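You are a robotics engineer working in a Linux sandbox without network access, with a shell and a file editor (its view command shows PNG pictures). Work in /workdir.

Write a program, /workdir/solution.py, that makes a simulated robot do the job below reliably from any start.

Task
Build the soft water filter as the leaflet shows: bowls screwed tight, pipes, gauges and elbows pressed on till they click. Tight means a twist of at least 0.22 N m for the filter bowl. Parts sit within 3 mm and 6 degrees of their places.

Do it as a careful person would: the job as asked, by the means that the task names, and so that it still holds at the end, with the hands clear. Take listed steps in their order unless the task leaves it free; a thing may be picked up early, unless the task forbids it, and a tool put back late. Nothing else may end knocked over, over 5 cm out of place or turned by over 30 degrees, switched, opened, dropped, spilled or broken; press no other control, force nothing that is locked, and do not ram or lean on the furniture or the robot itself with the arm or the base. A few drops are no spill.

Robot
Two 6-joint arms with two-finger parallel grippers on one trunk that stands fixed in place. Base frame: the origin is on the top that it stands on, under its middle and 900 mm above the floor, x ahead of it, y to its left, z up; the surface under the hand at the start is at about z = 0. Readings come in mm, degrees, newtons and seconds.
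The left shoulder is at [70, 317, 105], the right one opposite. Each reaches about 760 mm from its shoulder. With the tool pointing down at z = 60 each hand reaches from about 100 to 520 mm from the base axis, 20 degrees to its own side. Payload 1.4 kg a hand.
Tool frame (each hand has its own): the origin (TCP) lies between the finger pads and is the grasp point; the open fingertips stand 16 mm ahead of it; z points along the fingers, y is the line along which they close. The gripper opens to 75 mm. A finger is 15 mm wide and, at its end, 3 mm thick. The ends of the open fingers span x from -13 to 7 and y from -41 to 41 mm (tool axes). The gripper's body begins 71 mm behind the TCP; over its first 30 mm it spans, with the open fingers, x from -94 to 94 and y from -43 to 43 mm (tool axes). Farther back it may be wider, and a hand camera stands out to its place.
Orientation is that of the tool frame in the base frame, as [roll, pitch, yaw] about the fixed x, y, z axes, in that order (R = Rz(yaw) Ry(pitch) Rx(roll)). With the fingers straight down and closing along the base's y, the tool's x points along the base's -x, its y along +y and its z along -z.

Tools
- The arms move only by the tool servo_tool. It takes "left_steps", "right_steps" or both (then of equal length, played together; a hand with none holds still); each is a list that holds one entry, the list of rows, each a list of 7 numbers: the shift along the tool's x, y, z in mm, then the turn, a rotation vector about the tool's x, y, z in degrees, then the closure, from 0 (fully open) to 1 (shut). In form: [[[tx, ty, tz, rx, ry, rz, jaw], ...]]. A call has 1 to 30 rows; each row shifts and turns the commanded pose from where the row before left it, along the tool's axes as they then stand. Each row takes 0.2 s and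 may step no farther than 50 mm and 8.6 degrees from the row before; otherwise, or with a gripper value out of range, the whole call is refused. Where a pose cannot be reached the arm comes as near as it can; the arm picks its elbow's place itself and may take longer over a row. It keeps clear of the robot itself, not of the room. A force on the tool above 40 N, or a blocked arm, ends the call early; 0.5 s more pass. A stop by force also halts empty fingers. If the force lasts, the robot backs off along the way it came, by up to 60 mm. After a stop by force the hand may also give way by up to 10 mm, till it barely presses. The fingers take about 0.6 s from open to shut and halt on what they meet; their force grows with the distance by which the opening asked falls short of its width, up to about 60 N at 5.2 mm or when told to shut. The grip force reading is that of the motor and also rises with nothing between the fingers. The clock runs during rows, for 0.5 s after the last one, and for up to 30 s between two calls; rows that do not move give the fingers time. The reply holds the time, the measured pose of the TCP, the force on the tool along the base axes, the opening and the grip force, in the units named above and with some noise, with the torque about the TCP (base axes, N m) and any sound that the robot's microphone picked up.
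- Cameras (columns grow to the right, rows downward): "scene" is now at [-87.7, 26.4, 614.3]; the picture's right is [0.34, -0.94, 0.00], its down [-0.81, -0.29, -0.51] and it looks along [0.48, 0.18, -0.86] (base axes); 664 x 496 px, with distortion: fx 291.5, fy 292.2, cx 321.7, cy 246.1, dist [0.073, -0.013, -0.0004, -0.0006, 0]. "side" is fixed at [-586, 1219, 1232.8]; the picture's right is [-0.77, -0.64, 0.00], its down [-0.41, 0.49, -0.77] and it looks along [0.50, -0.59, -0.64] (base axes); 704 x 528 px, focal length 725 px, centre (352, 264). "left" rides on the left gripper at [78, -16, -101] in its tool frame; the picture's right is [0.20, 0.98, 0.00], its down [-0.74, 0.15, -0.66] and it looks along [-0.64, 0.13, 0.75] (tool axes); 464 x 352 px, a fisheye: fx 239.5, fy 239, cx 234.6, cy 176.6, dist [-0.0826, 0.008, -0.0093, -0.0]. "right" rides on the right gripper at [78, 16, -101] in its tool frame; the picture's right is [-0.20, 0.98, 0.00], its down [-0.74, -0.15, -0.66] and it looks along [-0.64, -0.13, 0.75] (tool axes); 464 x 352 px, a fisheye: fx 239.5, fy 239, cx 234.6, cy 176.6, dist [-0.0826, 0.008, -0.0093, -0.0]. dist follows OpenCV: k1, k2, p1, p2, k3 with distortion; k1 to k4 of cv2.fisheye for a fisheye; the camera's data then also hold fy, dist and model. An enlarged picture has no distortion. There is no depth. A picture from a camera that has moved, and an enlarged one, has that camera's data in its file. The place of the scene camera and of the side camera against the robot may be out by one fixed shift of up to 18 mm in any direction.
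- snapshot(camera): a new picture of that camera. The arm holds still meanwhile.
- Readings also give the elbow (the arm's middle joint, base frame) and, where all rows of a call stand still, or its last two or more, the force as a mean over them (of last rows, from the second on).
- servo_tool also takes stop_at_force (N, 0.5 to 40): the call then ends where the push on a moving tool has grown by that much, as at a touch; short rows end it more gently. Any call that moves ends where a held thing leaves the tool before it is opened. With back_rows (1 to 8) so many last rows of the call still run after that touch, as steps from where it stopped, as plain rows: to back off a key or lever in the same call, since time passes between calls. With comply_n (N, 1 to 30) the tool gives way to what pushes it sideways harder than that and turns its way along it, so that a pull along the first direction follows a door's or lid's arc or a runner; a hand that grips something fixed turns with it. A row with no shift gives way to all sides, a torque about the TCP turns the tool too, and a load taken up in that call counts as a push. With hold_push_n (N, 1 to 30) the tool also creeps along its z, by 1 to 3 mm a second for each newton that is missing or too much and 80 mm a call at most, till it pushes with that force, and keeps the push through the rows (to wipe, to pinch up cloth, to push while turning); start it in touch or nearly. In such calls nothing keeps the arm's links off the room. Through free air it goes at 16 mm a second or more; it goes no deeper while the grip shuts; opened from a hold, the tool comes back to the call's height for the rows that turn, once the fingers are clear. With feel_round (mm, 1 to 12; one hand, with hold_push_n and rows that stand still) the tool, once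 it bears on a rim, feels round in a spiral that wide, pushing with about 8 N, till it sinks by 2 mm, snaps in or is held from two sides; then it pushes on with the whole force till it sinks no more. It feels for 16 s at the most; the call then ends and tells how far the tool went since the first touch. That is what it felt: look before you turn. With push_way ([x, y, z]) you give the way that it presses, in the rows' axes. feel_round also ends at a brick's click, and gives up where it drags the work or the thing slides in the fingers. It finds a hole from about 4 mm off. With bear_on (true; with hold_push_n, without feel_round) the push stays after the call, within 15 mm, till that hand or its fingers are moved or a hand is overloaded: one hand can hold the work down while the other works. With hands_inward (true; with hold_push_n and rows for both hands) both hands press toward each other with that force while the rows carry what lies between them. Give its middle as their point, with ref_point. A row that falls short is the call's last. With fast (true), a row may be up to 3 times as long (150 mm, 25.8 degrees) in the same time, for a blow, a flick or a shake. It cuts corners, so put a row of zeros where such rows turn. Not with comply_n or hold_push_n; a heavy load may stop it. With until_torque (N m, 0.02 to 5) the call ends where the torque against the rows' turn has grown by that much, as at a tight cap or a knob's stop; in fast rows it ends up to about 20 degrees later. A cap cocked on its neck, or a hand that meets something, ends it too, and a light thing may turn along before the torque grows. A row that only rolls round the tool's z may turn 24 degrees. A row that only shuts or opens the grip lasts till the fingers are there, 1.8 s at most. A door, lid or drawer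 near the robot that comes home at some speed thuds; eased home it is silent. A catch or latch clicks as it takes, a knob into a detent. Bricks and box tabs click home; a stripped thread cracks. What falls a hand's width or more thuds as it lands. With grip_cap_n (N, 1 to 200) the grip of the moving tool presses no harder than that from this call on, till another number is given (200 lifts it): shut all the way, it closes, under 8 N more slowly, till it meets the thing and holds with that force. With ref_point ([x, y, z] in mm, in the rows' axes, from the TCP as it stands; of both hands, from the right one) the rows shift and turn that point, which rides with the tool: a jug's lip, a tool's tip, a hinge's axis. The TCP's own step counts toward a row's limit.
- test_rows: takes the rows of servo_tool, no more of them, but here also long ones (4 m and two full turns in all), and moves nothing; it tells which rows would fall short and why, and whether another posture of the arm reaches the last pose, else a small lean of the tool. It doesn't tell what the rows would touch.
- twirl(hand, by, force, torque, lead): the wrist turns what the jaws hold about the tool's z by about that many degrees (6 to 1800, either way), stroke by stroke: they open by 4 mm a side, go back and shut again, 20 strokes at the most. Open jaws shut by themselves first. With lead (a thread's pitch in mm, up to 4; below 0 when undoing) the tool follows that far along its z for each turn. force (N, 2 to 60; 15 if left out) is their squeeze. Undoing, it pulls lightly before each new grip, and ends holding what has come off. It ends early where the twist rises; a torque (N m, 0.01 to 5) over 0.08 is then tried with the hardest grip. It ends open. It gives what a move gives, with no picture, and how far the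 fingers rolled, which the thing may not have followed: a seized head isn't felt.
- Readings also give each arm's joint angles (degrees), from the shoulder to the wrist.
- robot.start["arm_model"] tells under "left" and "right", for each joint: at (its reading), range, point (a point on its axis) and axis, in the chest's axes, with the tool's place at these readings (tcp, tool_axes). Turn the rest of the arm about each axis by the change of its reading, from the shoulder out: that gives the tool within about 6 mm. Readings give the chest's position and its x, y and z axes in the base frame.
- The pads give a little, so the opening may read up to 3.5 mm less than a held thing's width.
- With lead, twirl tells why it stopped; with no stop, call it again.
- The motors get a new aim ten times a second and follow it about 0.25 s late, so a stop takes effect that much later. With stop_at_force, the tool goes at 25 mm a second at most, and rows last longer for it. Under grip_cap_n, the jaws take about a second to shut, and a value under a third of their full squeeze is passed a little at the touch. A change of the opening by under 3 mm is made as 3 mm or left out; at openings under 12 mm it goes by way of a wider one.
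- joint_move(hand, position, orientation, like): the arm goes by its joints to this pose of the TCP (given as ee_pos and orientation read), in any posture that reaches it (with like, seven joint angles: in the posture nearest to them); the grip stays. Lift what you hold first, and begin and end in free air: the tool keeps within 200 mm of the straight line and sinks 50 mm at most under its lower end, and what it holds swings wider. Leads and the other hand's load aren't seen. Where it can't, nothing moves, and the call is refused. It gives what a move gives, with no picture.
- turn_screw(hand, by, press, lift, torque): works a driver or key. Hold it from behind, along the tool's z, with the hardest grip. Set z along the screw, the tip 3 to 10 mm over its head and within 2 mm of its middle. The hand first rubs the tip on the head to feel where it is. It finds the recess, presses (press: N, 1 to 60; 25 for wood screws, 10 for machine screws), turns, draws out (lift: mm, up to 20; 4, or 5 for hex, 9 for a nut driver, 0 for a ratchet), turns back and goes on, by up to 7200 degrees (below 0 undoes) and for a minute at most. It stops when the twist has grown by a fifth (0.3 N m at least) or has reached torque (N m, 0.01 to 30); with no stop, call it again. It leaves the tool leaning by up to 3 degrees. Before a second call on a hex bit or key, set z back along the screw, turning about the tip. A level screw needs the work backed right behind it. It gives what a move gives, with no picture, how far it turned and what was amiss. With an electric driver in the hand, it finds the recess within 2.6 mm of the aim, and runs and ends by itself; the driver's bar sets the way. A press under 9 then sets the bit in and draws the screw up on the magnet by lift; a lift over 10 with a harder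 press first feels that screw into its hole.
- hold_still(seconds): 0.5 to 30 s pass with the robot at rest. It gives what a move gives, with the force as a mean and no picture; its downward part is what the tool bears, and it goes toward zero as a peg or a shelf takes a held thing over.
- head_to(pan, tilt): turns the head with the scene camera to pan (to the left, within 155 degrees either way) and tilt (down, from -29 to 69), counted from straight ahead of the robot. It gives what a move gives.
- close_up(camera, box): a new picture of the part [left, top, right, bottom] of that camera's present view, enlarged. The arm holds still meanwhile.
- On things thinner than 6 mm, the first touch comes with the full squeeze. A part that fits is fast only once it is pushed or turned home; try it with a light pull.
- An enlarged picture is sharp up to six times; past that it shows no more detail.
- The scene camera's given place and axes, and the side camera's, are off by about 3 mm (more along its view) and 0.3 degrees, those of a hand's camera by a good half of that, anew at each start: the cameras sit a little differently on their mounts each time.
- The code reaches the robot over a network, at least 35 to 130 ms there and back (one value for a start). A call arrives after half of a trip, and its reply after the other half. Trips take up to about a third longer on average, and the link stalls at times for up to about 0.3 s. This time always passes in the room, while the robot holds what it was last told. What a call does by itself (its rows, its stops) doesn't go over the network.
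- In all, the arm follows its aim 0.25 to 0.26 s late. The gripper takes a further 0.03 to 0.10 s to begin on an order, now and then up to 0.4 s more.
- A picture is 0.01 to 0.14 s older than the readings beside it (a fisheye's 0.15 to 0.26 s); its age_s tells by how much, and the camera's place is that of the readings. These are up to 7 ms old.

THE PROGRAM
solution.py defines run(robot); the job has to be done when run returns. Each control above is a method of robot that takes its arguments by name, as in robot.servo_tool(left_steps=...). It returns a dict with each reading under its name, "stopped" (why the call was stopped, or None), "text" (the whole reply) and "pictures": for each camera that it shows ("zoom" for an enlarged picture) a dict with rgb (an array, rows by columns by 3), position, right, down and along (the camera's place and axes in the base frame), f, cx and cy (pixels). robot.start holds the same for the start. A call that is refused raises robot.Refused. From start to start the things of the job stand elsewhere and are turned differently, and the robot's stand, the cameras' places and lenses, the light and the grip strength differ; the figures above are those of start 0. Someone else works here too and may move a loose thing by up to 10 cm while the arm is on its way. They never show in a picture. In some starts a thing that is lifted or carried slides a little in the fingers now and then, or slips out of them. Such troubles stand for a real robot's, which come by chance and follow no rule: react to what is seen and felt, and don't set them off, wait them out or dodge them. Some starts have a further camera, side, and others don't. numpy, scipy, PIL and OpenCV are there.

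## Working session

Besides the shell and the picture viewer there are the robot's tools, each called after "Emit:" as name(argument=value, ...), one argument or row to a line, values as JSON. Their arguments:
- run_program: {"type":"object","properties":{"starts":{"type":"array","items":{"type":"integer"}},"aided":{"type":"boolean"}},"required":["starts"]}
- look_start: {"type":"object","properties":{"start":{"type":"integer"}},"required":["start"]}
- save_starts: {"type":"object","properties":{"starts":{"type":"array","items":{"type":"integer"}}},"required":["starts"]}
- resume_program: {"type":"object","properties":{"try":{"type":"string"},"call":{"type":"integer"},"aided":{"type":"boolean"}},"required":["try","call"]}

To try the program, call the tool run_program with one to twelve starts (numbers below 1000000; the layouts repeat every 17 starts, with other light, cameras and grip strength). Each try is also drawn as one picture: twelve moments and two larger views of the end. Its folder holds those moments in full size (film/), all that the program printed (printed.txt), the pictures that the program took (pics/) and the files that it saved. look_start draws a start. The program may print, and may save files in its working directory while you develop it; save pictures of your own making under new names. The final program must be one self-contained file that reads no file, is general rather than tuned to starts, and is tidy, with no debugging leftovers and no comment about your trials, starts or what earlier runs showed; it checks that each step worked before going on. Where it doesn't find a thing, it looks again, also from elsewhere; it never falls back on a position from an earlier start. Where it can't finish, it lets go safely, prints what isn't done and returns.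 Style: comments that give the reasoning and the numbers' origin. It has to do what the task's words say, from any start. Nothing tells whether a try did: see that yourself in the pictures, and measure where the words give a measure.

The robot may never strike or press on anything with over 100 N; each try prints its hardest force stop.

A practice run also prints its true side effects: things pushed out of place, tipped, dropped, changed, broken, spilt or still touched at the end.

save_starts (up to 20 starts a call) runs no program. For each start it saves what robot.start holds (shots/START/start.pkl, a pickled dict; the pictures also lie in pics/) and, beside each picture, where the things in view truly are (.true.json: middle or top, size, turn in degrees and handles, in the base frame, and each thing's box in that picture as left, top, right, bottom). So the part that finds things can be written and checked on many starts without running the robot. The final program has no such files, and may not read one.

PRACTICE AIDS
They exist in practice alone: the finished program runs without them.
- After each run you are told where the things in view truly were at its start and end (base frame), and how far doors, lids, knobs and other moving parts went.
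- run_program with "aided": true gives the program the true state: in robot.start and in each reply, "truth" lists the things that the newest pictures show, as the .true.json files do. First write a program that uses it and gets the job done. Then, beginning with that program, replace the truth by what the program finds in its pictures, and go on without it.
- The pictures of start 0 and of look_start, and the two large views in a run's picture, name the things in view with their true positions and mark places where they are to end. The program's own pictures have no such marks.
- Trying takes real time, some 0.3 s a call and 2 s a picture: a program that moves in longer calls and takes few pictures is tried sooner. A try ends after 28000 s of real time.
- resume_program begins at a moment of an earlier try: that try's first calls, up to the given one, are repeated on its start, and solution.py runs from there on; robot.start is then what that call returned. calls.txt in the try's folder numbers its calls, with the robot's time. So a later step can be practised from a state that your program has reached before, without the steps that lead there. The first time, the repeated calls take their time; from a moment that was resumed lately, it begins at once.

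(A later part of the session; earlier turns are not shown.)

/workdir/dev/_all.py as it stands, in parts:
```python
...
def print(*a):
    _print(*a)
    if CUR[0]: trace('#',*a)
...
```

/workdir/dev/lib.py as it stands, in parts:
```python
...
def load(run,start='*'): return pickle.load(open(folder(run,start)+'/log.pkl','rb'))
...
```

View /workdir/runs/050_start114/film.png

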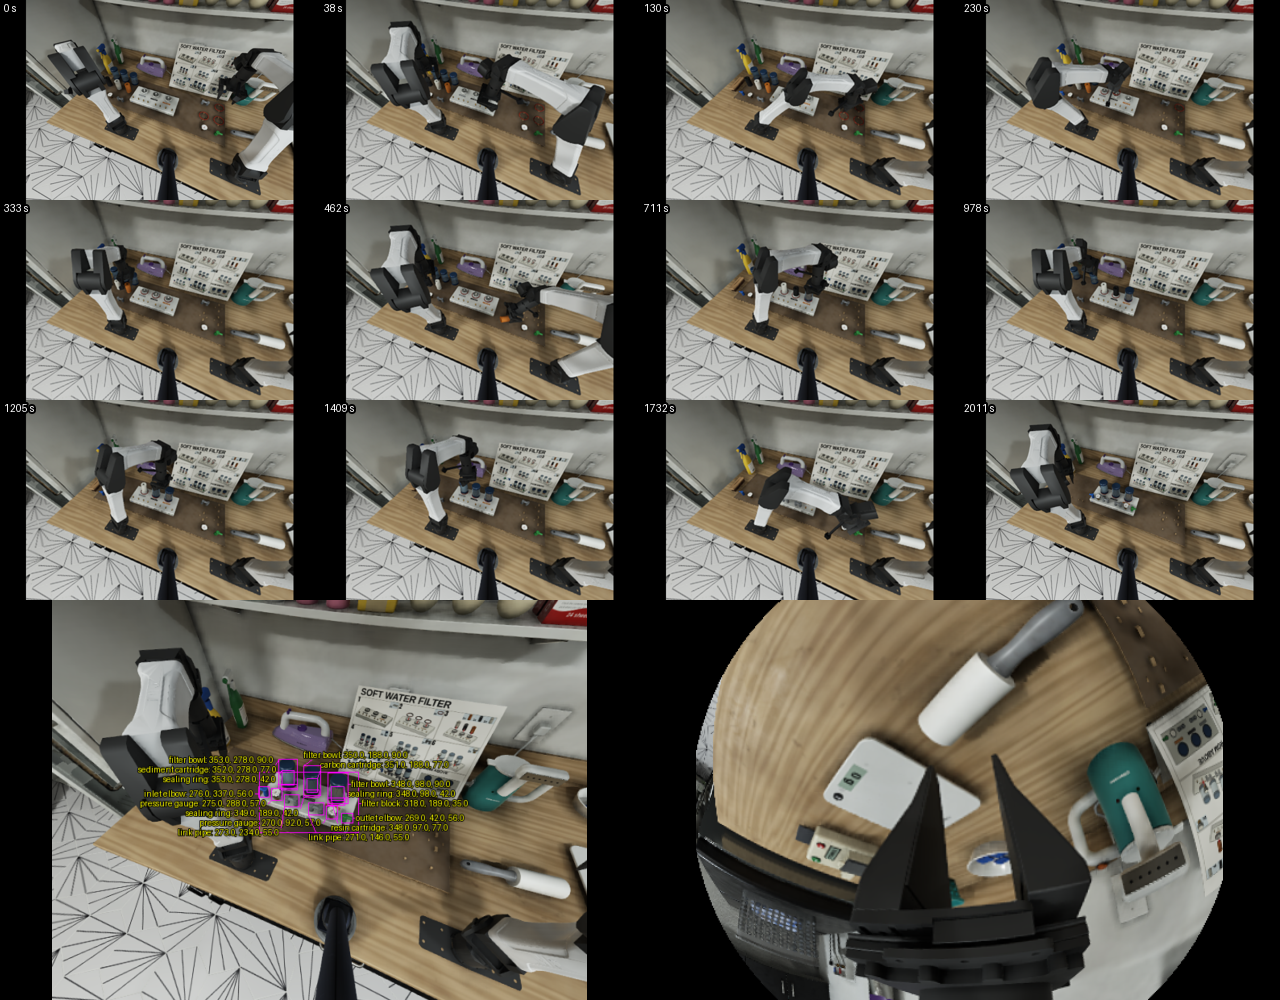

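View /workdir/runs/050_start118/film.png

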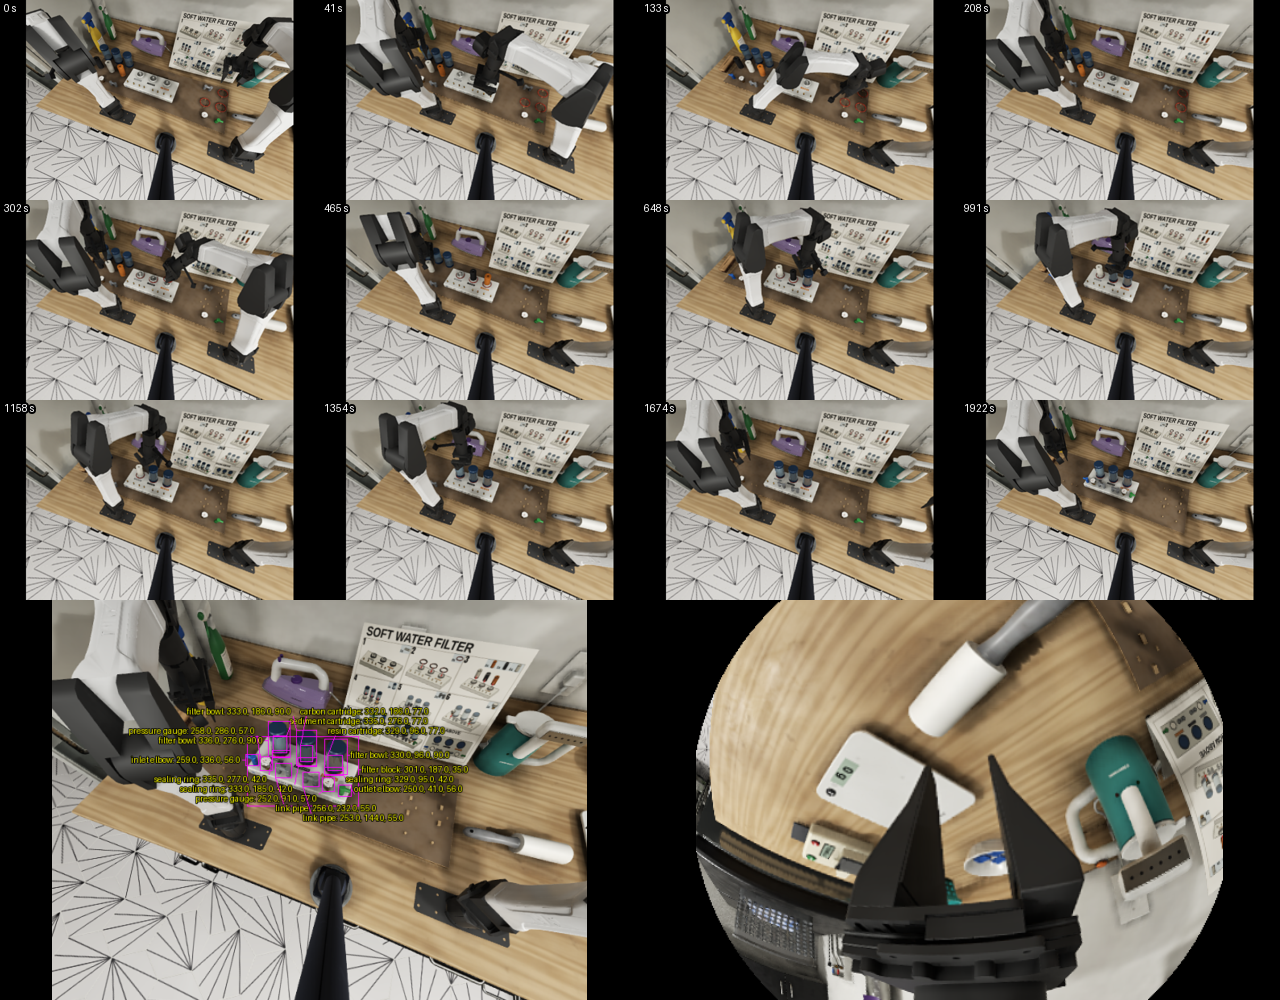

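View /workdir/runs/050_start123/film.png

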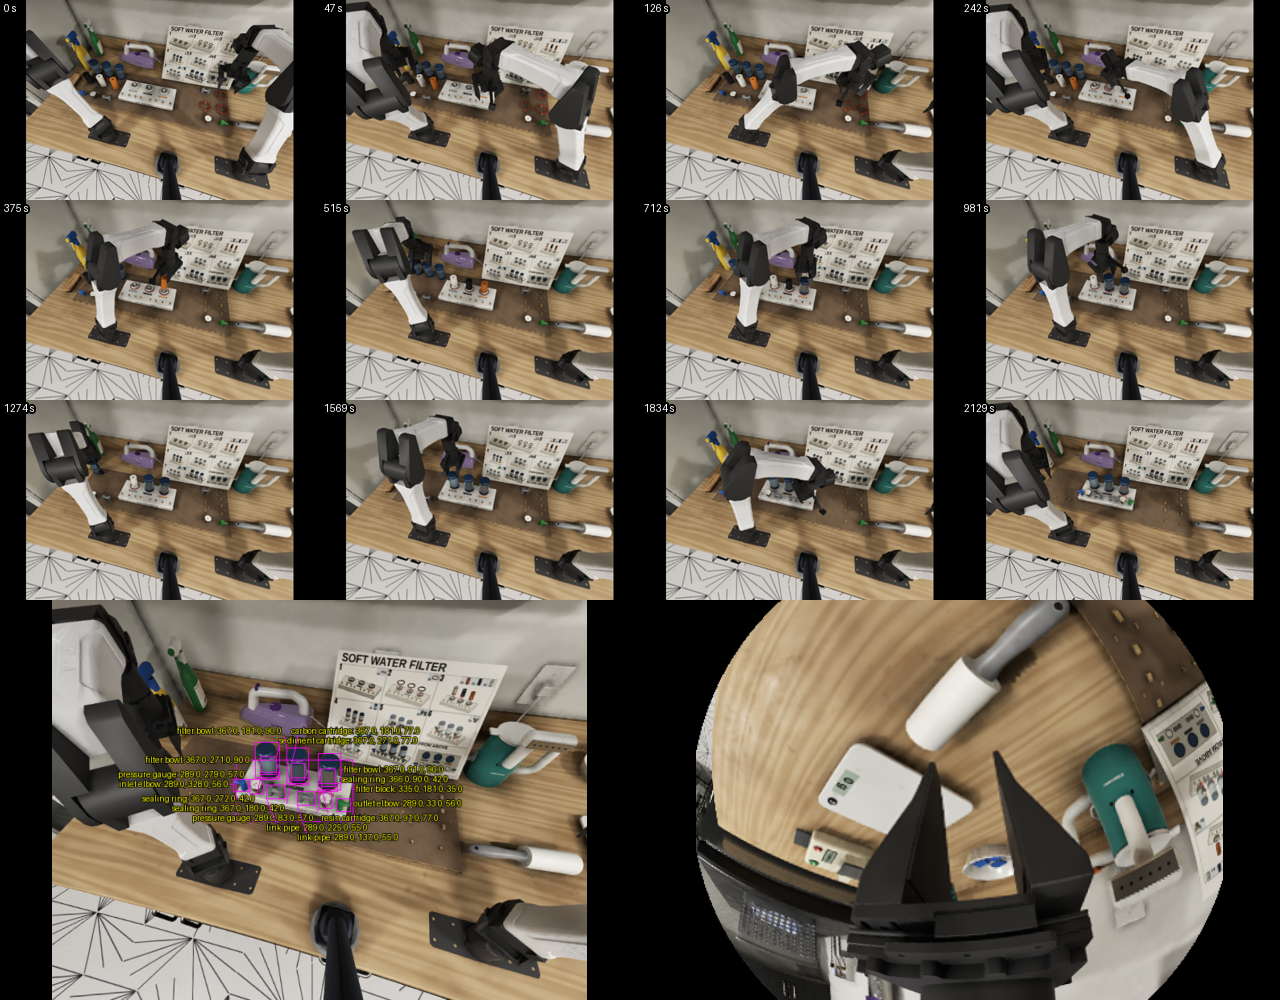

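```bash
cd /workdir; grep -n "does not get to its place" -B22 -A3 solution.py | head -70; ls runs/050_start118/pics | wc -l; ls runs/050_start118/pics | head -20
```

```text
1015-        count = int(max(np.linalg.norm(step[:3]) / 12, np.linalg.norm(step[3:]) / 5)) + 1
1016-        path = [self.joints]
1017-        for number in range(1, count + 1):
1018-            path.append(self.nearest(nudged(self.tool, step * number / count), path[-1], 1, 0.7))
1019-        return path[1:]
1020-
1021-    def move(self, goal, speed=20.0, force=0.0, free=False):
1022-        """One straight move, ending in a downward push along the axis of what is held."""
1023-        path = self.line(goal)
1024-        point = np.zeros(3) if self.held is None else self.held[:3, 3]
1025-        self.follow(path, speed, self.stretch(path[-1], force, point), free=free)
1026-
1027-    def settle(self, goal, tolerance=0.7, tries=5):
1028-        """Moves to a pose, and corrects till the mouth of what is held is over its place."""
1029-        point = np.eye(4) if self.held is None else self.held
1030-        for number in range(1, tries + 4):
1031-            self.move(goal, 12, free=True)
1032-            miss = difference(goal @ point, self.tool @ point)
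1033-            if np.linalg.norm(miss * (1, 1, 0.5, 0.4, 0.4, 0.4)) < tolerance:
1034-                return
1035-            if number >= tries and np.linalg.norm(miss[:3]) < 4:
1036-                return
1037:        raise Trouble(f"the {self.side} hand does not get to its place")
1038-
1039-    def descend(self, goal, tolerance):
1040-        """Settles lower down, 10 mm at a time, so that anything unforeseen is met with under 14 N."""
516
000_left.json
000_left.png
000_right.json
000_right.png
000_scene.json
000_scene.png
000_side.json
000_side.png
007_scene.json
007_scene.png
008_zoom.json
008_zoom.png
009_zoom.json
009_zoom.png
010_zoom.json
010_zoom.png
011_zoom.json
011_zoom.png
012_zoom.json
012_zoom.png
```

Emit:
run_program(
  starts=[124,125,126,127,128,141,142,143,144,145],
)

```text
start 124: the program ran to its end; ended at 1858 s after 1077 calls; force stops 0; side effects: none; picture: runs/051_start124/film.png
truly, at the start (base frame, mm): filter block middle [319.0, 191.0, 35.0], turned -90.0 degrees; sealing ring middle [324.0, -144.0, 19.0], turned -90.0 degrees; sediment cartridge middle [334.0, 491.0, 47.0], turned -90.0 degrees; sealing ring middle [324.0, -229.0, 19.0], turned -90.0 degrees; carbon cartridge middle [334.0, 576.0, 47.0], turned -90.0 degrees; sealing ring middle [424.0, -229.0, 19.0], turned -90.0 degrees; resin cartridge middle [334.0, 406.0, 47.0], turned -90.0 degrees; filter bowl middle [429.0, 406.0, 55.0], turned -90.0 degrees; filter bowl middle [429.0, 491.0, 55.0], turned -90.0 degrees; filter bowl middle [429.0, 576.0, 55.0], turned -90.0 degrees; inlet elbow middle [234.0, 568.0, 26.0], turned -90.0 degrees; outlet elbow middle [234.0, -227.0, 26.0], turned -90.0 degrees; pressure gauge middle [234.0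, 491.0, 27.0], turned -90.0 degrees; link pipe middle [234.0, 413.0, 25.0], turned -90.0 degrees; pressure gauge middle [234.0, -149.0, 27.0], turned -90.0 degrees; link pipe middle [424.0, -139.0, 25.0], turned -90.0 degrees
truly, at the end (base frame, mm): filter block middle [319.0, 192.0, 35.0], turned -90.0 degrees; sealing ring middle [350.0, 282.0, 42.0], turned -14.0 degrees; sediment cartridge middle [351.0, 283.0, 77.0], turned -120.0 degrees; sealing ring middle [351.0, 191.0, 42.0], turned -62.0 degrees; carbon cartridge middle [351.0, 192.0, 77.0], turned -105.0 degrees; sealing ring middle [351.0, 101.0, 42.0], turned -11.0 degrees; resin cartridge middle [351.0, 103.0, 77.0], turned -150.0 degrees; filter bowl middle [351.0, 192.0, 90.0], turned -121.0 degrees; filter bowl middle [351.0, 102.0, 90.0], turned -135.0 degrees; filter bowl middle [351.0, 282.0, 90.0], turned -130.0 degrees; inlet elbow middle [273.0, 340.0, 56.0], turned -90.0 degrees; outlet elbow middle [273.0, 45.0, 56.0], turned -90.0 degrees; pressure gauge middle [273.0, 94.0, 57.0], turned -90.0 degrees; link pipe middle [273.0, 236.0, 55.0], turned -90.0 degrees; pressure gauge middle [273.0, 290.0, 57.0], turned -90.0 degrees; link pipe middle [273.0, 148.0, 55.0], turned -90.0 degrees
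The filter is built.

start 125: the program ran to its end; ended at 2022 s after 1163 calls; force stops 0; side effects: none; picture: runs/051_start125/film.png
truly, at the start (base frame, mm): filter block middle [335.0, 180.0, 35.0], turned -90.0 degrees; sealing ring middle [340.0, -155.0, 19.0], turned -90.0 degrees; sediment cartridge middle [350.0, 480.0, 47.0], turned -90.0 degrees; sealing ring middle [340.0, -240.0, 19.0], turned -90.0 degrees; carbon cartridge middle [350.0, 565.0, 47.0], turned -90.0 degrees; sealing ring middle [440.0, -240.0, 19.0], turned -90.0 degrees; resin cartridge middle [350.0, 395.0, 47.0], turned -90.0 degrees; filter bowl middle [445.0, 395.0, 55.0], turned -90.0 degrees; filter bowl middle [445.0, 480.0, 55.0], turned -90.0 degrees; filter bowl middle [445.0, 565.0, 55.0], turned -90.0 degrees; inlet elbow middle [250.0, 558.0, 26.0], turned -90.0 degrees; outlet elbow middle [250.0, -238.0, 26.0], turned -90.0 degrees; pressure gauge middle [250.0, 480.0, 27.0], turned -90.0 degrees; link pipe middle [250.0, 402.0, 25.0], turned -90.0 degrees; pressure gauge middle [250.0, -160.0, 27.0], turned -90.0 degrees; link pipe middle [440.0, -150.0, 25.0], turned -90.0 degrees
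truly, at the end (base frame, mm): filter block middle [335.0, 180.0, 35.0], turned -90.0 degrees; sealing ring middle [367.0, 271.0, 42.0], turned -15.0 degrees; sediment cartridge middle [368.0, 269.0, 77.0], turned -120.0 degrees; sealing ring middle [367.0, 179.0, 42.0], turned -45.0 degrees; carbon cartridge middle [366.0, 180.0, 77.0], turned -120.0 degrees; sealing ring middle [366.0, 90.0, 42.0], turned -14.0 degrees; resin cartridge middle [366.0, 90.0, 77.0], turned -135.0 degrees; filter bowl middle [367.0, 90.0, 90.0], turned -109.0 degrees; filter bowl middle [367.0, 180.0, 90.0], turned -120.0 degrees; filter bowl middle [367.0, 270.0, 90.0], turned -159.0 degrees; inlet elbow middle [289.0, 328.0, 56.0], turned -90.0 degrees; outlet elbow middle [289.0, 33.0, 56.0], turned -90.0 degrees; pressure gauge middle [289.0, 82.0, 57.0], turned -90.0 degrees; link pipe middle [289.0, 224.0, 55.0], turned -90.0 degrees; pressure gauge middle [289.0, 278.0, 57.0], turned -90.0 degrees; link pipe middle [289.0, 136.0, 55.0], turned -90.0 degrees
resin bowl: the left arm was stopped: stopped in row 5 (left hand): the held thing left the tool; the commanded pose is now the measured one
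The filter is built.

start 126: the program ran to its end; ended at 1929 s after 1102 calls; force stops 0; side effects: none; picture: runs/051_start126/film.png
truly, at the start (base frame, mm): filter block middle [293.0, 188.0, 35.0], turned -91.0 degrees; sealing ring middle [291.0, -147.0, 19.0], turned -91.0 degrees; sediment cartridge middle [314.0, 487.0, 47.0], turned -91.0 degrees; sealing ring middle [289.0, -232.0, 19.0], turned -91.0 degrees; carbon cartridge middle [316.0, 572.0, 47.0], turned -91.0 degrees; sealing ring middle [389.0, -235.0, 19.0], turned -91.0 degrees; resin cartridge middle [313.0, 402.0, 47.0], turned -91.0 degrees; filter bowl middle [408.0, 400.0, 55.0], turned -91.0 degrees; filter bowl middle [409.0, 485.0, 55.0], turned -91.0 degrees; filter bowl middle [411.0, 570.0, 55.0], turned -91.0 degrees; inlet elbow middle [216.0, 567.0, 26.0], turned -91.0 degrees; outlet elbow middle [199.0, -228.0, 26.0], turned -91.0 degrees; pressure gauge middle [214.0, 489.0, 27.0], turned -91.0 degrees; link pipe middle [213.0, 411.0, 25.0], turned -91.0 degrees; pressure gauge middle [201.0, -151.0, 27.0], turned -91.0 degrees; link pipe middle [391.0, -145.0, 25.0], turned -91.0 degrees
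truly, at the end (base frame, mm): filter block middle [294.0, 188.0, 35.0], turned -91.0 degrees; sealing ring middle [327.0, 278.0, 42.0], turned -18.0 degrees; sediment cartridge middle [327.0, 278.0, 77.0], turned -136.0 degrees; sealing ring middle [326.0, 187.0, 42.0], turned -79.0 degrees; carbon cartridge middle [326.0, 187.0, 77.0], turned -106.0 degrees; sealing ring middle [324.0, 96.0, 42.0], turned -19.0 degrees; resin cartridge middle [324.0, 97.0, 77.0], turned -151.0 degrees; filter bowl middle [324.0, 97.0, 90.0], turned -113.0 degrees; filter bowl middle [326.0, 187.0, 90.0], turned -115.0 degrees; filter bowl middle [328.0, 277.0, 90.0], turned -162.0 degrees; inlet elbow middle [251.0, 336.0, 56.0], turned -91.0 degrees; outlet elbow middle [245.0, 41.0, 56.0], turned -91.0 degrees; pressure gauge middle [246.0, 91.0, 57.0], turned -91.0 degrees; link pipe middle [249.0, 233.0, 55.0], turned -91.0 degrees; pressure gauge middle [250.0, 287.0, 57.0], turned -91.0 degrees; link pipe middle [247.0, 145.0, 55.0], turned -91.0 degrees
The filter is built.

start 127: the program ran to its end; ended at 1937 s after 1108 calls; force stops 0; side effects: none; picture: runs/051_start127/film.png
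truly, at the start (base frame, mm): filter block middle [307.0, 188.0, 35.0], turned -90.0 degrees; sealing ring middle [312.0, -147.0, 19.0], turned -90.0 degrees; sediment cartridge middle [322.0, 488.0, 47.0], turned -90.0 degrees; sealing ring middle [312.0, -232.0, 19.0], turned -90.0 degrees; carbon cartridge middle [322.0, 573.0, 47.0], turned -90.0 degrees; sealing ring middle [412.0, -232.0, 19.0], turned -90.0 degrees; resin cartridge middle [322.0, 403.0, 47.0], turned -90.0 degrees; filter bowl middle [417.0, 403.0, 55.0], turned -90.0 degrees; filter bowl middle [417.0, 488.0, 55.0], turned -90.0 degrees; filter bowl middle [417.0, 573.0, 55.0], turned -90.0 degrees; inlet elbow middle [222.0, 565.0, 26.0], turned -90.0 degrees; outlet elbow middle [222.0, -230.0, 26.0], turned -90.0 degrees; pressure gauge middle [222.0, 488.0, 27.0], turned -90.0 degrees; link pipe middle [222.0, 410.0, 25.0], turned -90.0 degrees; pressure gauge middle [222.0, -152.0, 27.0], turned -90.0 degrees; link pipe middle [412.0, -142.0, 25.0], turned -90.0 degrees
truly, at the end (base frame, mm): filter block middle [306.0, 188.0, 35.0], turned -90.0 degrees; sealing ring middle [339.0, 279.0, 42.0], turned 22.0 degrees; sediment cartridge middle [338.0, 278.0, 77.0], turned -135.0 degrees; sealing ring middle [339.0, 189.0, 42.0], turned -72.0 degrees; carbon cartridge middle [339.0, 188.0, 77.0], turned -120.0 degrees; sealing ring middle [337.0, 98.0, 42.0], turned -17.0 degrees; resin cartridge middle [338.0, 98.0, 77.0], turned -150.0 degrees; filter bowl middle [338.0, 98.0, 90.0], turned -116.0 degrees; filter bowl middle [338.0, 188.0, 90.0], turned -120.0 degrees; filter bowl middle [339.0, 278.0, 90.0], turned 37.0 degrees; inlet elbow middle [261.0, 336.0, 56.0],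 turned -90.0 degrees; outlet elbow middle [260.0, 41.0, 56.0], turned -90.0 degrees; pressure gauge middle [260.0, 90.0, 57.0], turned -91.0 degrees; link pipe middle [261.0, 232.0, 55.0], turned -90.0 degrees; pressure gauge middle [261.0, 286.0, 57.0], turned -89.0 degrees; link pipe middle [260.0, 144.0, 55.0], turned -90.0 degrees
sediment sealing ring: the left arm was stopped: stopped in row 17 (left hand): the held thing left the tool; the commanded pose is now the measured one
The filter is built.

start 128: the program ran to its end; ended at 1980 s after 1167 calls; force stops 0; side effects: none; picture: runs/051_start128/film.png
truly, at the start (base frame, mm): filter block middle [327.0, 187.0, 35.0], turned -89.0 degrees; sealing ring middle [334.0, -148.0, 19.0], turned -89.0 degrees; sediment cartridge middle [339.0, 487.0, 47.0], turned -89.0 degrees; sealing ring middle [335.0, -233.0, 19.0], turned -89.0 degrees; carbon cartridge middle [338.0, 572.0, 47.0], turned -89.0 degrees; sealing ring middle [435.0, -232.0, 19.0], turned -89.0 degrees; resin cartridge middle [340.0, 402.0, 47.0], turned -89.0 degrees; filter bowl middle [435.0, 403.0, 55.0], turned -89.0 degrees; filter bowl middle [434.0, 488.0, 55.0], turned -89.0 degrees; filter bowl middle [433.0, 573.0, 55.0], turned -89.0 degrees; inlet elbow middle [238.0, 564.0, 26.0], turned -89.0 degrees; outlet elbow middle [245.0, -231.0, 26.0], turned -89.0 degrees; pressure gauge middle [239.0, 486.0, 27.0], turned -89.0 degrees; link pipe middle [240.0, 408.0, 25.0], turned -89.0 degrees; pressure gauge middle [245.0, -154.0, 27.0], turned -89.0 degrees; link pipe middle [434.0, -142.0, 25.0], turned -89.0 degrees
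truly, at the end (base frame, mm): filter block middle [327.0, 188.0, 35.0], turned -89.0 degrees; sealing ring middle [358.0, 279.0, 42.0], turned -30.0 degrees; sediment cartridge middle [359.0, 278.0, 77.0], turned -120.0 degrees; sealing ring middle [359.0, 188.0, 42.0], turned -58.0 degrees; carbon cartridge middle [358.0, 187.0, 77.0], turned -104.0 degrees; sealing ring middle [359.0, 98.0, 42.0], turned -14.0 degrees; resin cartridge middle [359.0, 98.0, 77.0], turned -135.0 degrees; filter bowl middle [360.0, 98.0, 90.0], turned -130.0 degrees; filter bowl middle [359.0, 188.0, 90.0], turned -114.0 degrees; filter bowl middle [358.0, 278.0, 90.0], turned -164.0 degrees; inlet elbow middle [279.0, 335.0, 56.0], turned -90.0 degrees; outlet elbow middle [282.0, 40.0, 56.0], turned -89.0 degrees; pressure gauge middle [282.0, 89.0, 57.0], turned -90.0 degrees; link pipe middle [280.0, 231.0, 55.0], turned -89.0 degrees; pressure gauge middle [280.0, 285.0, 57.0], turned -91.0 degrees; link pipe middle [281.0, 143.0, 55.0], turned -89.0 degrees
resin bowl: the bowl is not where it was
The filter is built.

start 141: the program ran to its end; ended at 1903 s after 1115 calls; force stops 0; side effects: none; picture: runs/051_start141/film.png
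truly, at the start (base frame, mm): filter block middle [319.0, 191.0, 35.0], turned -90.0 degrees; sealing ring middle [324.0, -144.0, 19.0], turned -90.0 degrees; sediment cartridge middle [334.0, 491.0, 47.0], turned -90.0 degrees; sealing ring middle [324.0, -229.0, 19.0], turned -90.0 degrees; carbon cartridge middle [334.0, 576.0, 47.0], turned -90.0 degrees; sealing ring middle [424.0, -229.0, 19.0], turned -90.0 degrees; resin cartridge middle [334.0, 406.0, 47.0], turned -90.0 degrees; filter bowl middle [429.0, 406.0, 55.0], turned -90.0 degrees; filter bowl middle [429.0, 491.0, 55.0], turned -90.0 degrees; filter bowl middle [429.0, 576.0, 55.0], turned -90.0 degrees; inlet elbow middle [234.0, 568.0, 26.0], turned -90.0 degrees; outlet elbow middle [234.0, -227.0, 26.0], turned -90.0 degrees; pressure gauge middle [234.0, 491.0, 27.0], turned -90.0 degrees; link pipe middle [234.0, 413.0, 25.0], turned -90.0 degrees; pressure gauge middle [234.0, -149.0, 27.0], turned -90.0 degrees; link pipe middle [424.0, -139.0, 25.0], turned -90.0 degrees
truly, at the end (base frame, mm): filter block middle [320.0, 192.0, 35.0], turned -90.0 degrees; sealing ring middle [352.0, 283.0, 42.0], turned -16.0 degrees; sediment cartridge middle [352.0, 283.0, 77.0], turned -120.0 degrees; sealing ring middle [353.0, 191.0, 42.0], turned -59.0 degrees; carbon cartridge middle [352.0, 192.0, 77.0], turned -105.0 degrees; sealing ring middle [351.0, 101.0, 42.0], turned -15.0 degrees; resin cartridge middle [353.0, 102.0, 77.0], turned -150.0 degrees; filter bowl middle [352.0, 102.0, 90.0], turned -135.0 degrees; filter bowl middle [352.0, 192.0, 90.0], turned -115.0 degrees; filter bowl middle [352.0, 282.0, 90.0], turned -157.0 degrees; inlet elbow middle [274.0, 340.0, 56.0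], turned -90.0 degrees; outlet elbow middle [274.0, 45.0, 56.0], turned -90.0 degrees; pressure gauge middle [274.0, 94.0, 57.0], turned -91.0 degrees; link pipe middle [274.0, 236.0, 55.0], turned -90.0 degrees; pressure gauge middle [274.0, 290.0, 57.0], turned -90.0 degrees; link pipe middle [274.0, 148.0, 55.0], turned -90.0 degrees
resin bowl: the bowl is not where it was
The filter is built.

start 142: the program ran to its end; ended at 1942 s after 1120 calls; force stops 0; side effects: none; picture: runs/051_start142/film.png
truly, at the start (base frame, mm): filter block middle [335.0, 180.0, 35.0], turned -90.0 degrees; sealing ring middle [340.0, -155.0, 19.0], turned -90.0 degrees; sediment cartridge middle [350.0, 480.0, 47.0], turned -90.0 degrees; sealing ring middle [340.0, -240.0, 19.0], turned -90.0 degrees; carbon cartridge middle [350.0, 565.0, 47.0], turned -90.0 degrees; sealing ring middle [440.0, -240.0, 19.0], turned -90.0 degrees; resin cartridge middle [350.0, 395.0, 47.0], turned -90.0 degrees; filter bowl middle [445.0, 395.0, 55.0], turned -90.0 degrees; filter bowl middle [445.0, 480.0, 55.0], turned -90.0 degrees; filter bowl middle [445.0, 565.0, 55.0], turned -90.0 degrees; inlet elbow middle [250.0, 558.0, 26.0], turned -90.0 degrees; outlet elbow middle [250.0, -238.0, 26.0], turned -90.0 degrees; pressure gauge middle [250.0, 480.0, 27.0], turned -90.0 degrees; link pipe middle [250.0, 402.0, 25.0], turned -90.0 degrees; pressure gauge middle [250.0, -160.0, 27.0], turned -90.0 degrees; link pipe middle [440.0, -150.0, 25.0], turned -90.0 degrees
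truly, at the end (base frame, mm): filter block middle [336.0, 181.0, 35.0], turned -90.0 degrees; sealing ring middle [368.0, 271.0, 42.0], turned -18.0 degrees; sediment cartridge middle [368.0, 271.0, 77.0], turned -120.0 degrees; sealing ring middle [367.0, 180.0, 42.0], turned -44.0 degrees; carbon cartridge middle [367.0, 181.0, 77.0], turned -105.0 degrees; sealing ring middle [366.0, 90.0, 42.0], turned -16.0 degrees; resin cartridge middle [368.0, 91.0, 77.0], turned -137.0 degrees; filter bowl middle [368.0, 181.0, 90.0], turned -120.0 degrees; filter bowl middle [367.0, 91.0, 90.0], turned -120.0 degrees; filter bowl middle [368.0, 271.0, 90.0], turned -150.0 degrees; inlet elbow middle [290.0, 328.0, 56.0], turned -90.0 degrees; outlet elbow middle [289.0, 33.0, 56.0], turned -90.0 degrees; pressure gauge middle [289.0, 83.0, 57.0], turned -90.0 degrees; link pipe middle [290.0, 225.0, 55.0], turned -90.0 degrees; pressure gauge middle [290.0, 279.0, 57.0], turned -89.0 degrees; link pipe middle [289.0, 137.0, 55.0], turned -90.0 degrees
The filter is built.

start 143: the program ran to its end; ended at 1981 s after 1172 calls; force stops 0; side effects: none; picture: runs/051_start143/film.png
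truly, at the start (base frame, mm): filter block middle [293.0, 188.0, 35.0], turned -91.0 degrees; sealing ring middle [291.0, -147.0, 19.0], turned -91.0 degrees; sediment cartridge middle [314.0, 487.0, 47.0], turned -91.0 degrees; sealing ring middle [289.0, -232.0, 19.0], turned -91.0 degrees; carbon cartridge middle [316.0, 572.0, 47.0], turned -91.0 degrees; sealing ring middle [389.0, -235.0, 19.0], turned -91.0 degrees; resin cartridge middle [313.0, 402.0, 47.0], turned -91.0 degrees; filter bowl middle [408.0, 400.0, 55.0], turned -91.0 degrees; filter bowl middle [409.0, 485.0, 55.0], turned -91.0 degrees; filter bowl middle [411.0, 570.0, 55.0], turned -91.0 degrees; inlet elbow middle [216.0, 567.0, 26.0], turned -91.0 degrees; outlet elbow middle [199.0, -228.0, 26.0], turned -91.0 degrees; pressure gauge middle [214.0, 489.0, 27.0], turned -91.0 degrees; link pipe middle [213.0, 411.0, 25.0], turned -91.0 degrees; pressure gauge middle [201.0, -151.0, 27.0], turned -91.0 degrees; link pipe middle [391.0, -145.0, 25.0], turned -91.0 degrees
truly, at the end (base frame, mm): filter block middle [294.0, 188.0, 35.0], turned -91.0 degrees; sealing ring middle [326.0, 277.0, 42.0], turned -17.0 degrees; sediment cartridge middle [327.0, 278.0, 77.0], turned -136.0 degrees; sealing ring middle [323.0, 97.0, 42.0], turned -52.0 degrees; carbon cartridge middle [325.0, 187.0, 77.0], turned -106.0 degrees; sealing ring middle [325.0, 187.0, 42.0], turned -21.0 degrees; resin cartridge middle [323.0, 97.0, 77.0], turned -152.0 degrees; filter bowl middle [324.0, 98.0, 90.0], turned -116.0 degrees; filter bowl middle [326.0, 187.0, 90.0], turned -113.0 degrees; filter bowl middle [328.0, 277.0, 90.0], turned -146.0 degrees; inlet elbow middle [251.0, 337.0, 56.0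], turned -91.0 degrees; outlet elbow middle [244.0, 42.0, 56.0], turned -91.0 degrees; pressure gauge middle [245.0, 91.0, 57.0], turned -91.0 degrees; link pipe middle [249.0, 233.0, 55.0], turned -91.0 degrees; pressure gauge middle [250.0, 287.0, 57.0], turned -91.0 degrees; link pipe middle [247.0, 145.0, 55.0], turned -91.0 degrees
The filter is built.

start 144: the program ran to its end; ended at 2001 s after 1126 calls; force stops 0; side effects: none; picture: runs/051_start144/film.png
truly, at the start (base frame, mm): filter block middle [307.0, 188.0, 35.0], turned -90.0 degrees; sealing ring middle [312.0, -147.0, 19.0], turned -90.0 degrees; sediment cartridge middle [322.0, 488.0, 47.0], turned -90.0 degrees; sealing ring middle [312.0, -232.0, 19.0], turned -90.0 degrees; carbon cartridge middle [322.0, 573.0, 47.0], turned -90.0 degrees; sealing ring middle [412.0, -232.0, 19.0], turned -90.0 degrees; resin cartridge middle [322.0, 403.0, 47.0], turned -90.0 degrees; filter bowl middle [417.0, 403.0, 55.0], turned -90.0 degrees; filter bowl middle [417.0, 488.0, 55.0], turned -90.0 degrees; filter bowl middle [417.0, 573.0, 55.0], turned -90.0 degrees; inlet elbow middle [222.0, 565.0, 26.0], turned -90.0 degrees; outlet elbow middle [222.0, -230.0, 26.0], turned -90.0 degrees; pressure gauge middle [222.0, 488.0, 27.0], turned -90.0 degrees; link pipe middle [222.0, 410.0, 25.0], turned -90.0 degrees; pressure gauge middle [222.0, -152.0, 27.0], turned -90.0 degrees; link pipe middle [412.0, -142.0, 25.0], turned -90.0 degrees
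truly, at the end (base frame, mm): filter block middle [308.0, 189.0, 35.0], turned -90.0 degrees; sealing ring middle [341.0, 279.0, 42.0], turned -15.0 degrees; sediment cartridge middle [340.0, 278.0, 77.0], turned -135.0 degrees; sealing ring middle [339.0, 188.0, 42.0], turned -74.0 degrees; carbon cartridge middle [339.0, 189.0, 77.0], turned -120.0 degrees; sealing ring middle [339.0, 99.0, 42.0], turned -13.0 degrees; resin cartridge middle [340.0, 99.0, 77.0], turned -154.0 degrees; filter bowl middle [340.0, 189.0, 90.0], turned -120.0 degrees; filter bowl middle [340.0, 99.0, 90.0], turned -127.0 degrees; filter bowl middle [340.0, 279.0, 90.0], turned -165.0 degrees; inlet elbow middle [262.0, 336.0, 56.0], turned -90.0 degrees; outlet elbow middle [262.0, 41.0, 56.0], turned -90.0 degrees; pressure gauge middle [262.0, 91.0, 57.0], turned -91.0 degrees; link pipe middle [262.0, 233.0, 55.0], turned -90.0 degrees; pressure gauge middle [262.0, 287.0, 57.0], turned -89.0 degrees; link pipe middle [262.0, 145.0, 55.0], turned -90.0 degrees
The filter is built.

start 145: the program ran to its end; ended at 2117 s after 1218 calls; force stops 0; side effects: none; picture: runs/051_start145/film.png
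truly, at the start (base frame, mm): filter block middle [327.0, 187.0, 35.0], turned -89.0 degrees; sealing ring middle [334.0, -148.0, 19.0], turned -89.0 degrees; sediment cartridge middle [339.0, 487.0, 47.0], turned -89.0 degrees; sealing ring middle [335.0, -233.0, 19.0], turned -89.0 degrees; carbon cartridge middle [338.0, 572.0, 47.0], turned -89.0 degrees; sealing ring middle [435.0, -232.0, 19.0], turned -89.0 degrees; resin cartridge middle [340.0, 402.0, 47.0], turned -89.0 degrees; filter bowl middle [435.0, 403.0, 55.0], turned -89.0 degrees; filter bowl middle [434.0, 488.0, 55.0], turned -89.0 degrees; filter bowl middle [433.0, 573.0, 55.0], turned -89.0 degrees; inlet elbow middle [238.0, 564.0, 26.0], turned -89.0 degrees; outlet elbow middle [245.0, -231.0, 26.0], turned -89.0 degrees; pressure gauge middle [239.0, 486.0, 27.0], turned -89.0 degrees; link pipe middle [240.0, 408.0, 25.0], turned -89.0 degrees; pressure gauge middle [245.0, -154.0, 27.0], turned -89.0 degrees; link pipe middle [434.0, -142.0, 25.0], turned -89.0 degrees
truly, at the end (base frame, mm): filter block middle [328.0, 188.0, 35.0], turned -90.0 degrees; sealing ring middle [359.0, 280.0, 42.0], turned -27.0 degrees; sediment cartridge middle [359.0, 279.0, 77.0], turned -119.0 degrees; sealing ring middle [360.0, 187.0, 42.0], turned -43.0 degrees; carbon cartridge middle [360.0, 188.0, 77.0], turned -105.0 degrees; sealing ring middle [360.0, 99.0, 42.0], turned -17.0 degrees; resin cartridge middle [360.0, 99.0, 77.0], turned -135.0 degrees; filter bowl middle [360.0, 188.0, 90.0], turned -101.0 degrees; filter bowl middle [360.0, 98.0, 90.0], turned -134.0 degrees; filter bowl middle [359.0, 278.0, 90.0], turned -158.0 degrees; inlet elbow middle [280.0, 335.0, 56.0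], turned -89.0 degrees; outlet elbow middle [283.0, 40.0, 56.0], turned -89.0 degrees; pressure gauge middle [282.0, 89.0, 57.0], turned -89.0 degrees; link pipe middle [281.0, 231.0, 55.0], turned -89.0 degrees; pressure gauge middle [281.0, 285.0, 57.0], turned -90.0 degrees; link pipe middle [282.0, 143.0, 55.0], turned -89.0 degrees
The filter is built.
```

View /workdir/runs/051_start127/film.png

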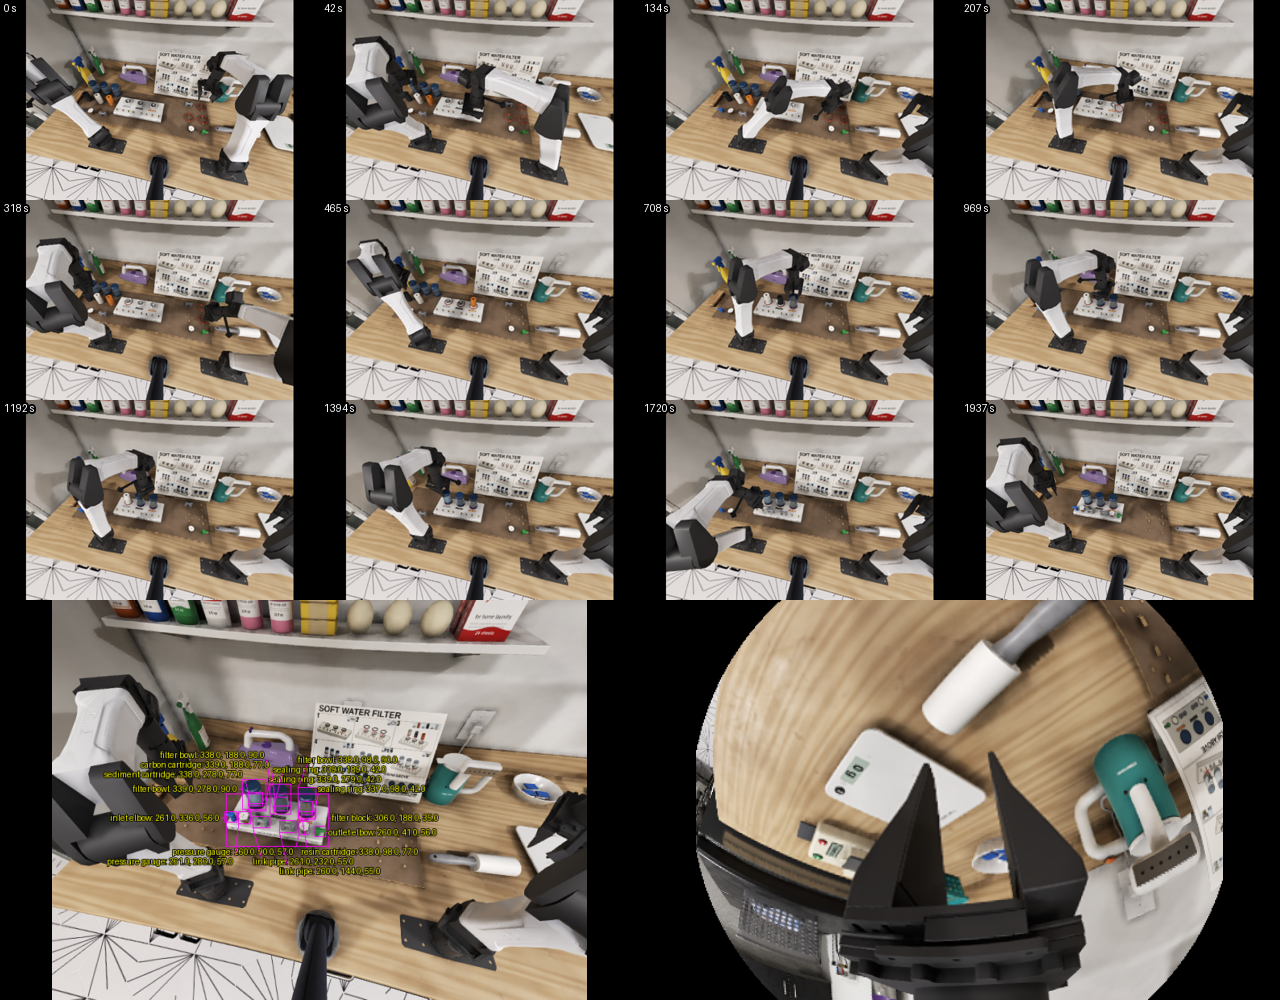

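```bash
cd /workdir; cmp solution.py runs/051_start127/solution.py && echo same; cmp solution.py dev/solution_050.py && echo same050; sed -n 2310,2439p solution.py
```

```text
same
same050
            if number in (2, 7):  # in touch with the ring
                arm.move(tool, 4)
            else:
                arm.settle(tool, 1 if number in (1, 6) else 3)
        return arm

    def review(self, seat, arm):
        """Measures the part on its seat. Gives its height over it; one that is off it is loose again."""
        bench, part = self.bench, seat.part
        place, ring = bench.place_of(seat), seat.kind == "ring"
        # A ring may hang with one side on the rim, 16 degrees askew.
        guesses = [nudged(place, np.r_[0, 0, 7.7, 16 * axis]) for axis in circle(6)] if ring else [raised(place, 4)]
        needed = 0.8 if ring else 0.5
        for rise in (0, 30):
            if rise:
                arm.move(raised(arm.tool, rise))
            bench.sight_block(arm)
            view, bodies = bench.close_view(arm, part, 14), bench.bodies(part)
            fit = Fit(view, part.shape, place if ring else part.frame, spread(1, 1.5, 1.5, 3), bodies)
            if fit.support < needed + 0.15:
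                askew = best_fit(view, part.shape, guesses, spread(4, 4, 6, 5), bodies)
                fit = askew if askew.support > fit.support + 0.05 else fit
            offset = (fit.frame - place)[:3, 3]
            if fit.support > needed:
                break
        else:
            if seat.fast:
                return 0
            bench.forget(part)
            raise Trouble(f"the {part.kind} does not show on its seat")
        part.frame = fit.frame
        if np.linalg.norm(offset[:2]) > (15 if ring else 3.5) and not seat.fast:
            seat.part, part.resting = None, False
            raise Trouble(f"the {part.kind} is beside its seat")
        return offset[2]

    def complete(self, seat):
        """Takes up the work on a seat from whatever state it is in."""
        if not any(arm.part for arm in self.bench.arms):
            self.search()
        if seat.part:
            self.travel(seat.plan.arm, self.over(seat.plan.place.tool, seat.part))
        else:
            self.fetch(seat)
            self.set_on(seat)
        arm = seat.plan.arm
        for rounds_left in range(16 if seat.kind == "bowl" else 3, -1, -1):
            height = self.review(seat, arm)
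            seated = height < 2.2 and tilt(seat.part.frame) < 4.5
            if seat.kind == "bowl":
                seat.done = seat.fast = seat.fast and seated
            else:
                seat.done = seat.fast if seat.force else seated
            if seat.done:
                return arm.move(self.over(arm.tool, seat.part))
            if not rounds_left:
                break
            if seat.kind == "bowl":
                self.screw(seat)
            elif seat.kind == "ring":
                arm = self.flatten(seat)
            elif seat.force:
                arm = self.press_again(seat)
            else:
                break
        seat.part.resting, seat.part = False, None
        raise Trouble(f"the {seat.name} does not sit as it should")

    # ----- the whole job

    def draw_back(self, arm):
        """After trouble the hand rises. Shut fingers open first, unless they still carry their part."""
        if arm.part and not self.grasp(arm, arm.grip):
            self.bench.forget(arm.part)
            arm.part = None
        if not arm.parked:
            if not arm.part and not arm.opening:
                self.release(arm)
            if arm.tool[2, 3] < 180:  # higher up it is clear of all parts
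                arm.move(raised(arm.tool, 30))

    def recover(self):
        bench = self.bench
        for arm in bench.arms:
            self.draw_back(arm)
        working = [arm.tool[:3, 3] for arm in bench.arms if not arm.parked and not arm.part]
        if bench.block_astray:
            bench.block_astray, bench.block_checked = False, True
            self.locate_block()
        for point in working:
            self.take_stock(point)

    def work_on(self, seat):
        for seat.tries in range(self.ATTEMPTS):
            try:
                if seat.tries:
                    self.recover()
                return self.complete(seat)
            except Trouble as trouble:
                print(f"{seat.name}: {trouble}")

    def build(self):
        """Works through the leaflet. A step that fails ends the work, since the later ones build on it."""
        self.prepare()
        for seat in self.bench.seats:
            self.work_on(seat)
            if not seat.done:
                break

    def withdraw(self):
        """Leaves the hands empty and clear, however the work has ended."""
        for _, arm in itertools.product(range(3), self.bench.arms):
            try:
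                self.draw_back(arm)
                if arm.part:
                    self.put_back(arm)
                self.park(arm)
            except Trouble as trouble:
                print(trouble)


def run(robot):
    builder = Builder(robot)
    try:
        builder.build()
    except Exception as error:  # whatever ends the work, the hands must still let go safely
        print(error)
    builder.withdraw()
    undone = [seat.name for seat in builder.bench.seats if not seat.done]
    print("Not done: " + ", ".join(undone) if undone else "The filter is built.")
```

```bash
cd /workdir; python3 - <<'E'
import json,glob,re,numpy as np
for s in (127,144):
    d=f'runs/051_start{s}'
    t={int(l.split()[0]):float(l.split()[1]) for l in open(d+'/calls.txt') if l[0].isdigit()}
    print('==',s)
    for f in sorted(glob.glob(d+'/pics/*_left.json'),key=lambda f:int(re.findall(r'(\d+)_left',f)[0])):
        n=int(re.findall(r'(\d+)_left',f)[0]); j=json.load(open(f))
        if 1130<t.get(n,0)<1680:
            a=np.array(j['along']); p=np.array(j['position'])
            print(n,t[n],p.round(0),'look heading %.0f'%np.degrees(np.arctan2(a[1],a[0])))
E
ls runs/051_start127/pics | sed -n 200,215p
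```

```text
== 127
609 1133.5 [328. 277. 228.] look heading -84
630 1173.6 [328. 278. 227.] look heading -84
652 1212.7 [328. 278. 227.] look heading -84
673 1241.2 [328. 278. 225.] look heading -84
695 1263.3 [282. 258. 224.] look heading -52
702 1277.9 [341. 464. 150.] look heading 56
717 1302.1 [214. 325. 238.] look heading -19
724 1318.6 [215. 324. 222.] look heading -20
727 1324.2 [215. 325. 220.] look heading -20
731 1331.4 [213. 324. 157.] look heading -20
737 1341.1 [216. 325. 158.] look heading -20
742 1352.6 [215. 324. 160.] look heading -20
746 1359.2 [212. 324. 194.] look heading -20
767 1398.3 [302. 359. 233.] look heading -67
789 1439.7 [303. 360. 231.] look heading -67
810 1479.0 [303. 360. 230.] look heading -67
831 1518.6 [303. 361. 229.] look heading -67
851 1556.7 [302. 360. 229.] look heading -67
872 1583.6 [302. 361. 227.] look heading -67
892 1604.3 [303. 360. 225.] look heading -67
913 1637.6 [260. 322. 224.] look heading -29
918 1640.8 [109. 390. 144.] look heading 11
920 1643.6 [109. 390. 143.] look heading 11
933 1663.3 [151. 211. 167.] look heading 11
938 1671.2 [151. 209. 148.] look heading 12
943 1676.1 [150. 209. 147.] look heading 12
== 144
610 1144.6 [336. 279. 229.] look heading -88
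631 1186.0 [336. 279. 229.] look heading -88
652 1226.8 [336. 279. 227.] look heading -88
672 1266.4 [336. 279. 226.] look heading -89
693 1293.4 [337. 280. 224.] look heading -89
716 1331.7 [287. 262. 223.] look heading -55
723 1344.8 [344. 463. 151.] look heading 55
737 1372.2 [214. 325. 237.] look heading -20
742 1381.6 [216. 325. 218.] look heading -20
746 1387.9 [216. 326. 219.] look heading -20
750 1398.0 [216. 326. 156.] look heading -20
754 1404.9 [219. 327. 193.] look heading -20
777 1450.6 [309. 362. 231.] look heading -70
798 1492.5 [308. 363. 230.] look heading -70
818 1531.8 [308. 364. 229.] look heading -70
839 1573.3 [308. 363. 228.] look heading -70
859 1601.1 [308. 363. 227.] look heading -70
880 1624.9 [308. 364. 227.] look heading -70
901 1643.5 [267. 330. 224.] look heading -35
906 1649.1 [112. 390. 143.] look heading 12
908 1650.8 [112. 390. 143.] look heading 12
922 1670.6 [153. 210. 167.] look heading 12
142_zoom.png
143_right.json
143_right.png
149_zoom.json
149_zoom.png
154_zoom.json
154_zoom.png
157_zoom.json
157_zoom.png
158_right.json
158_right.png
162_zoom.json
162_zoom.png
163_right.json
163_right.png
170_right.json
```

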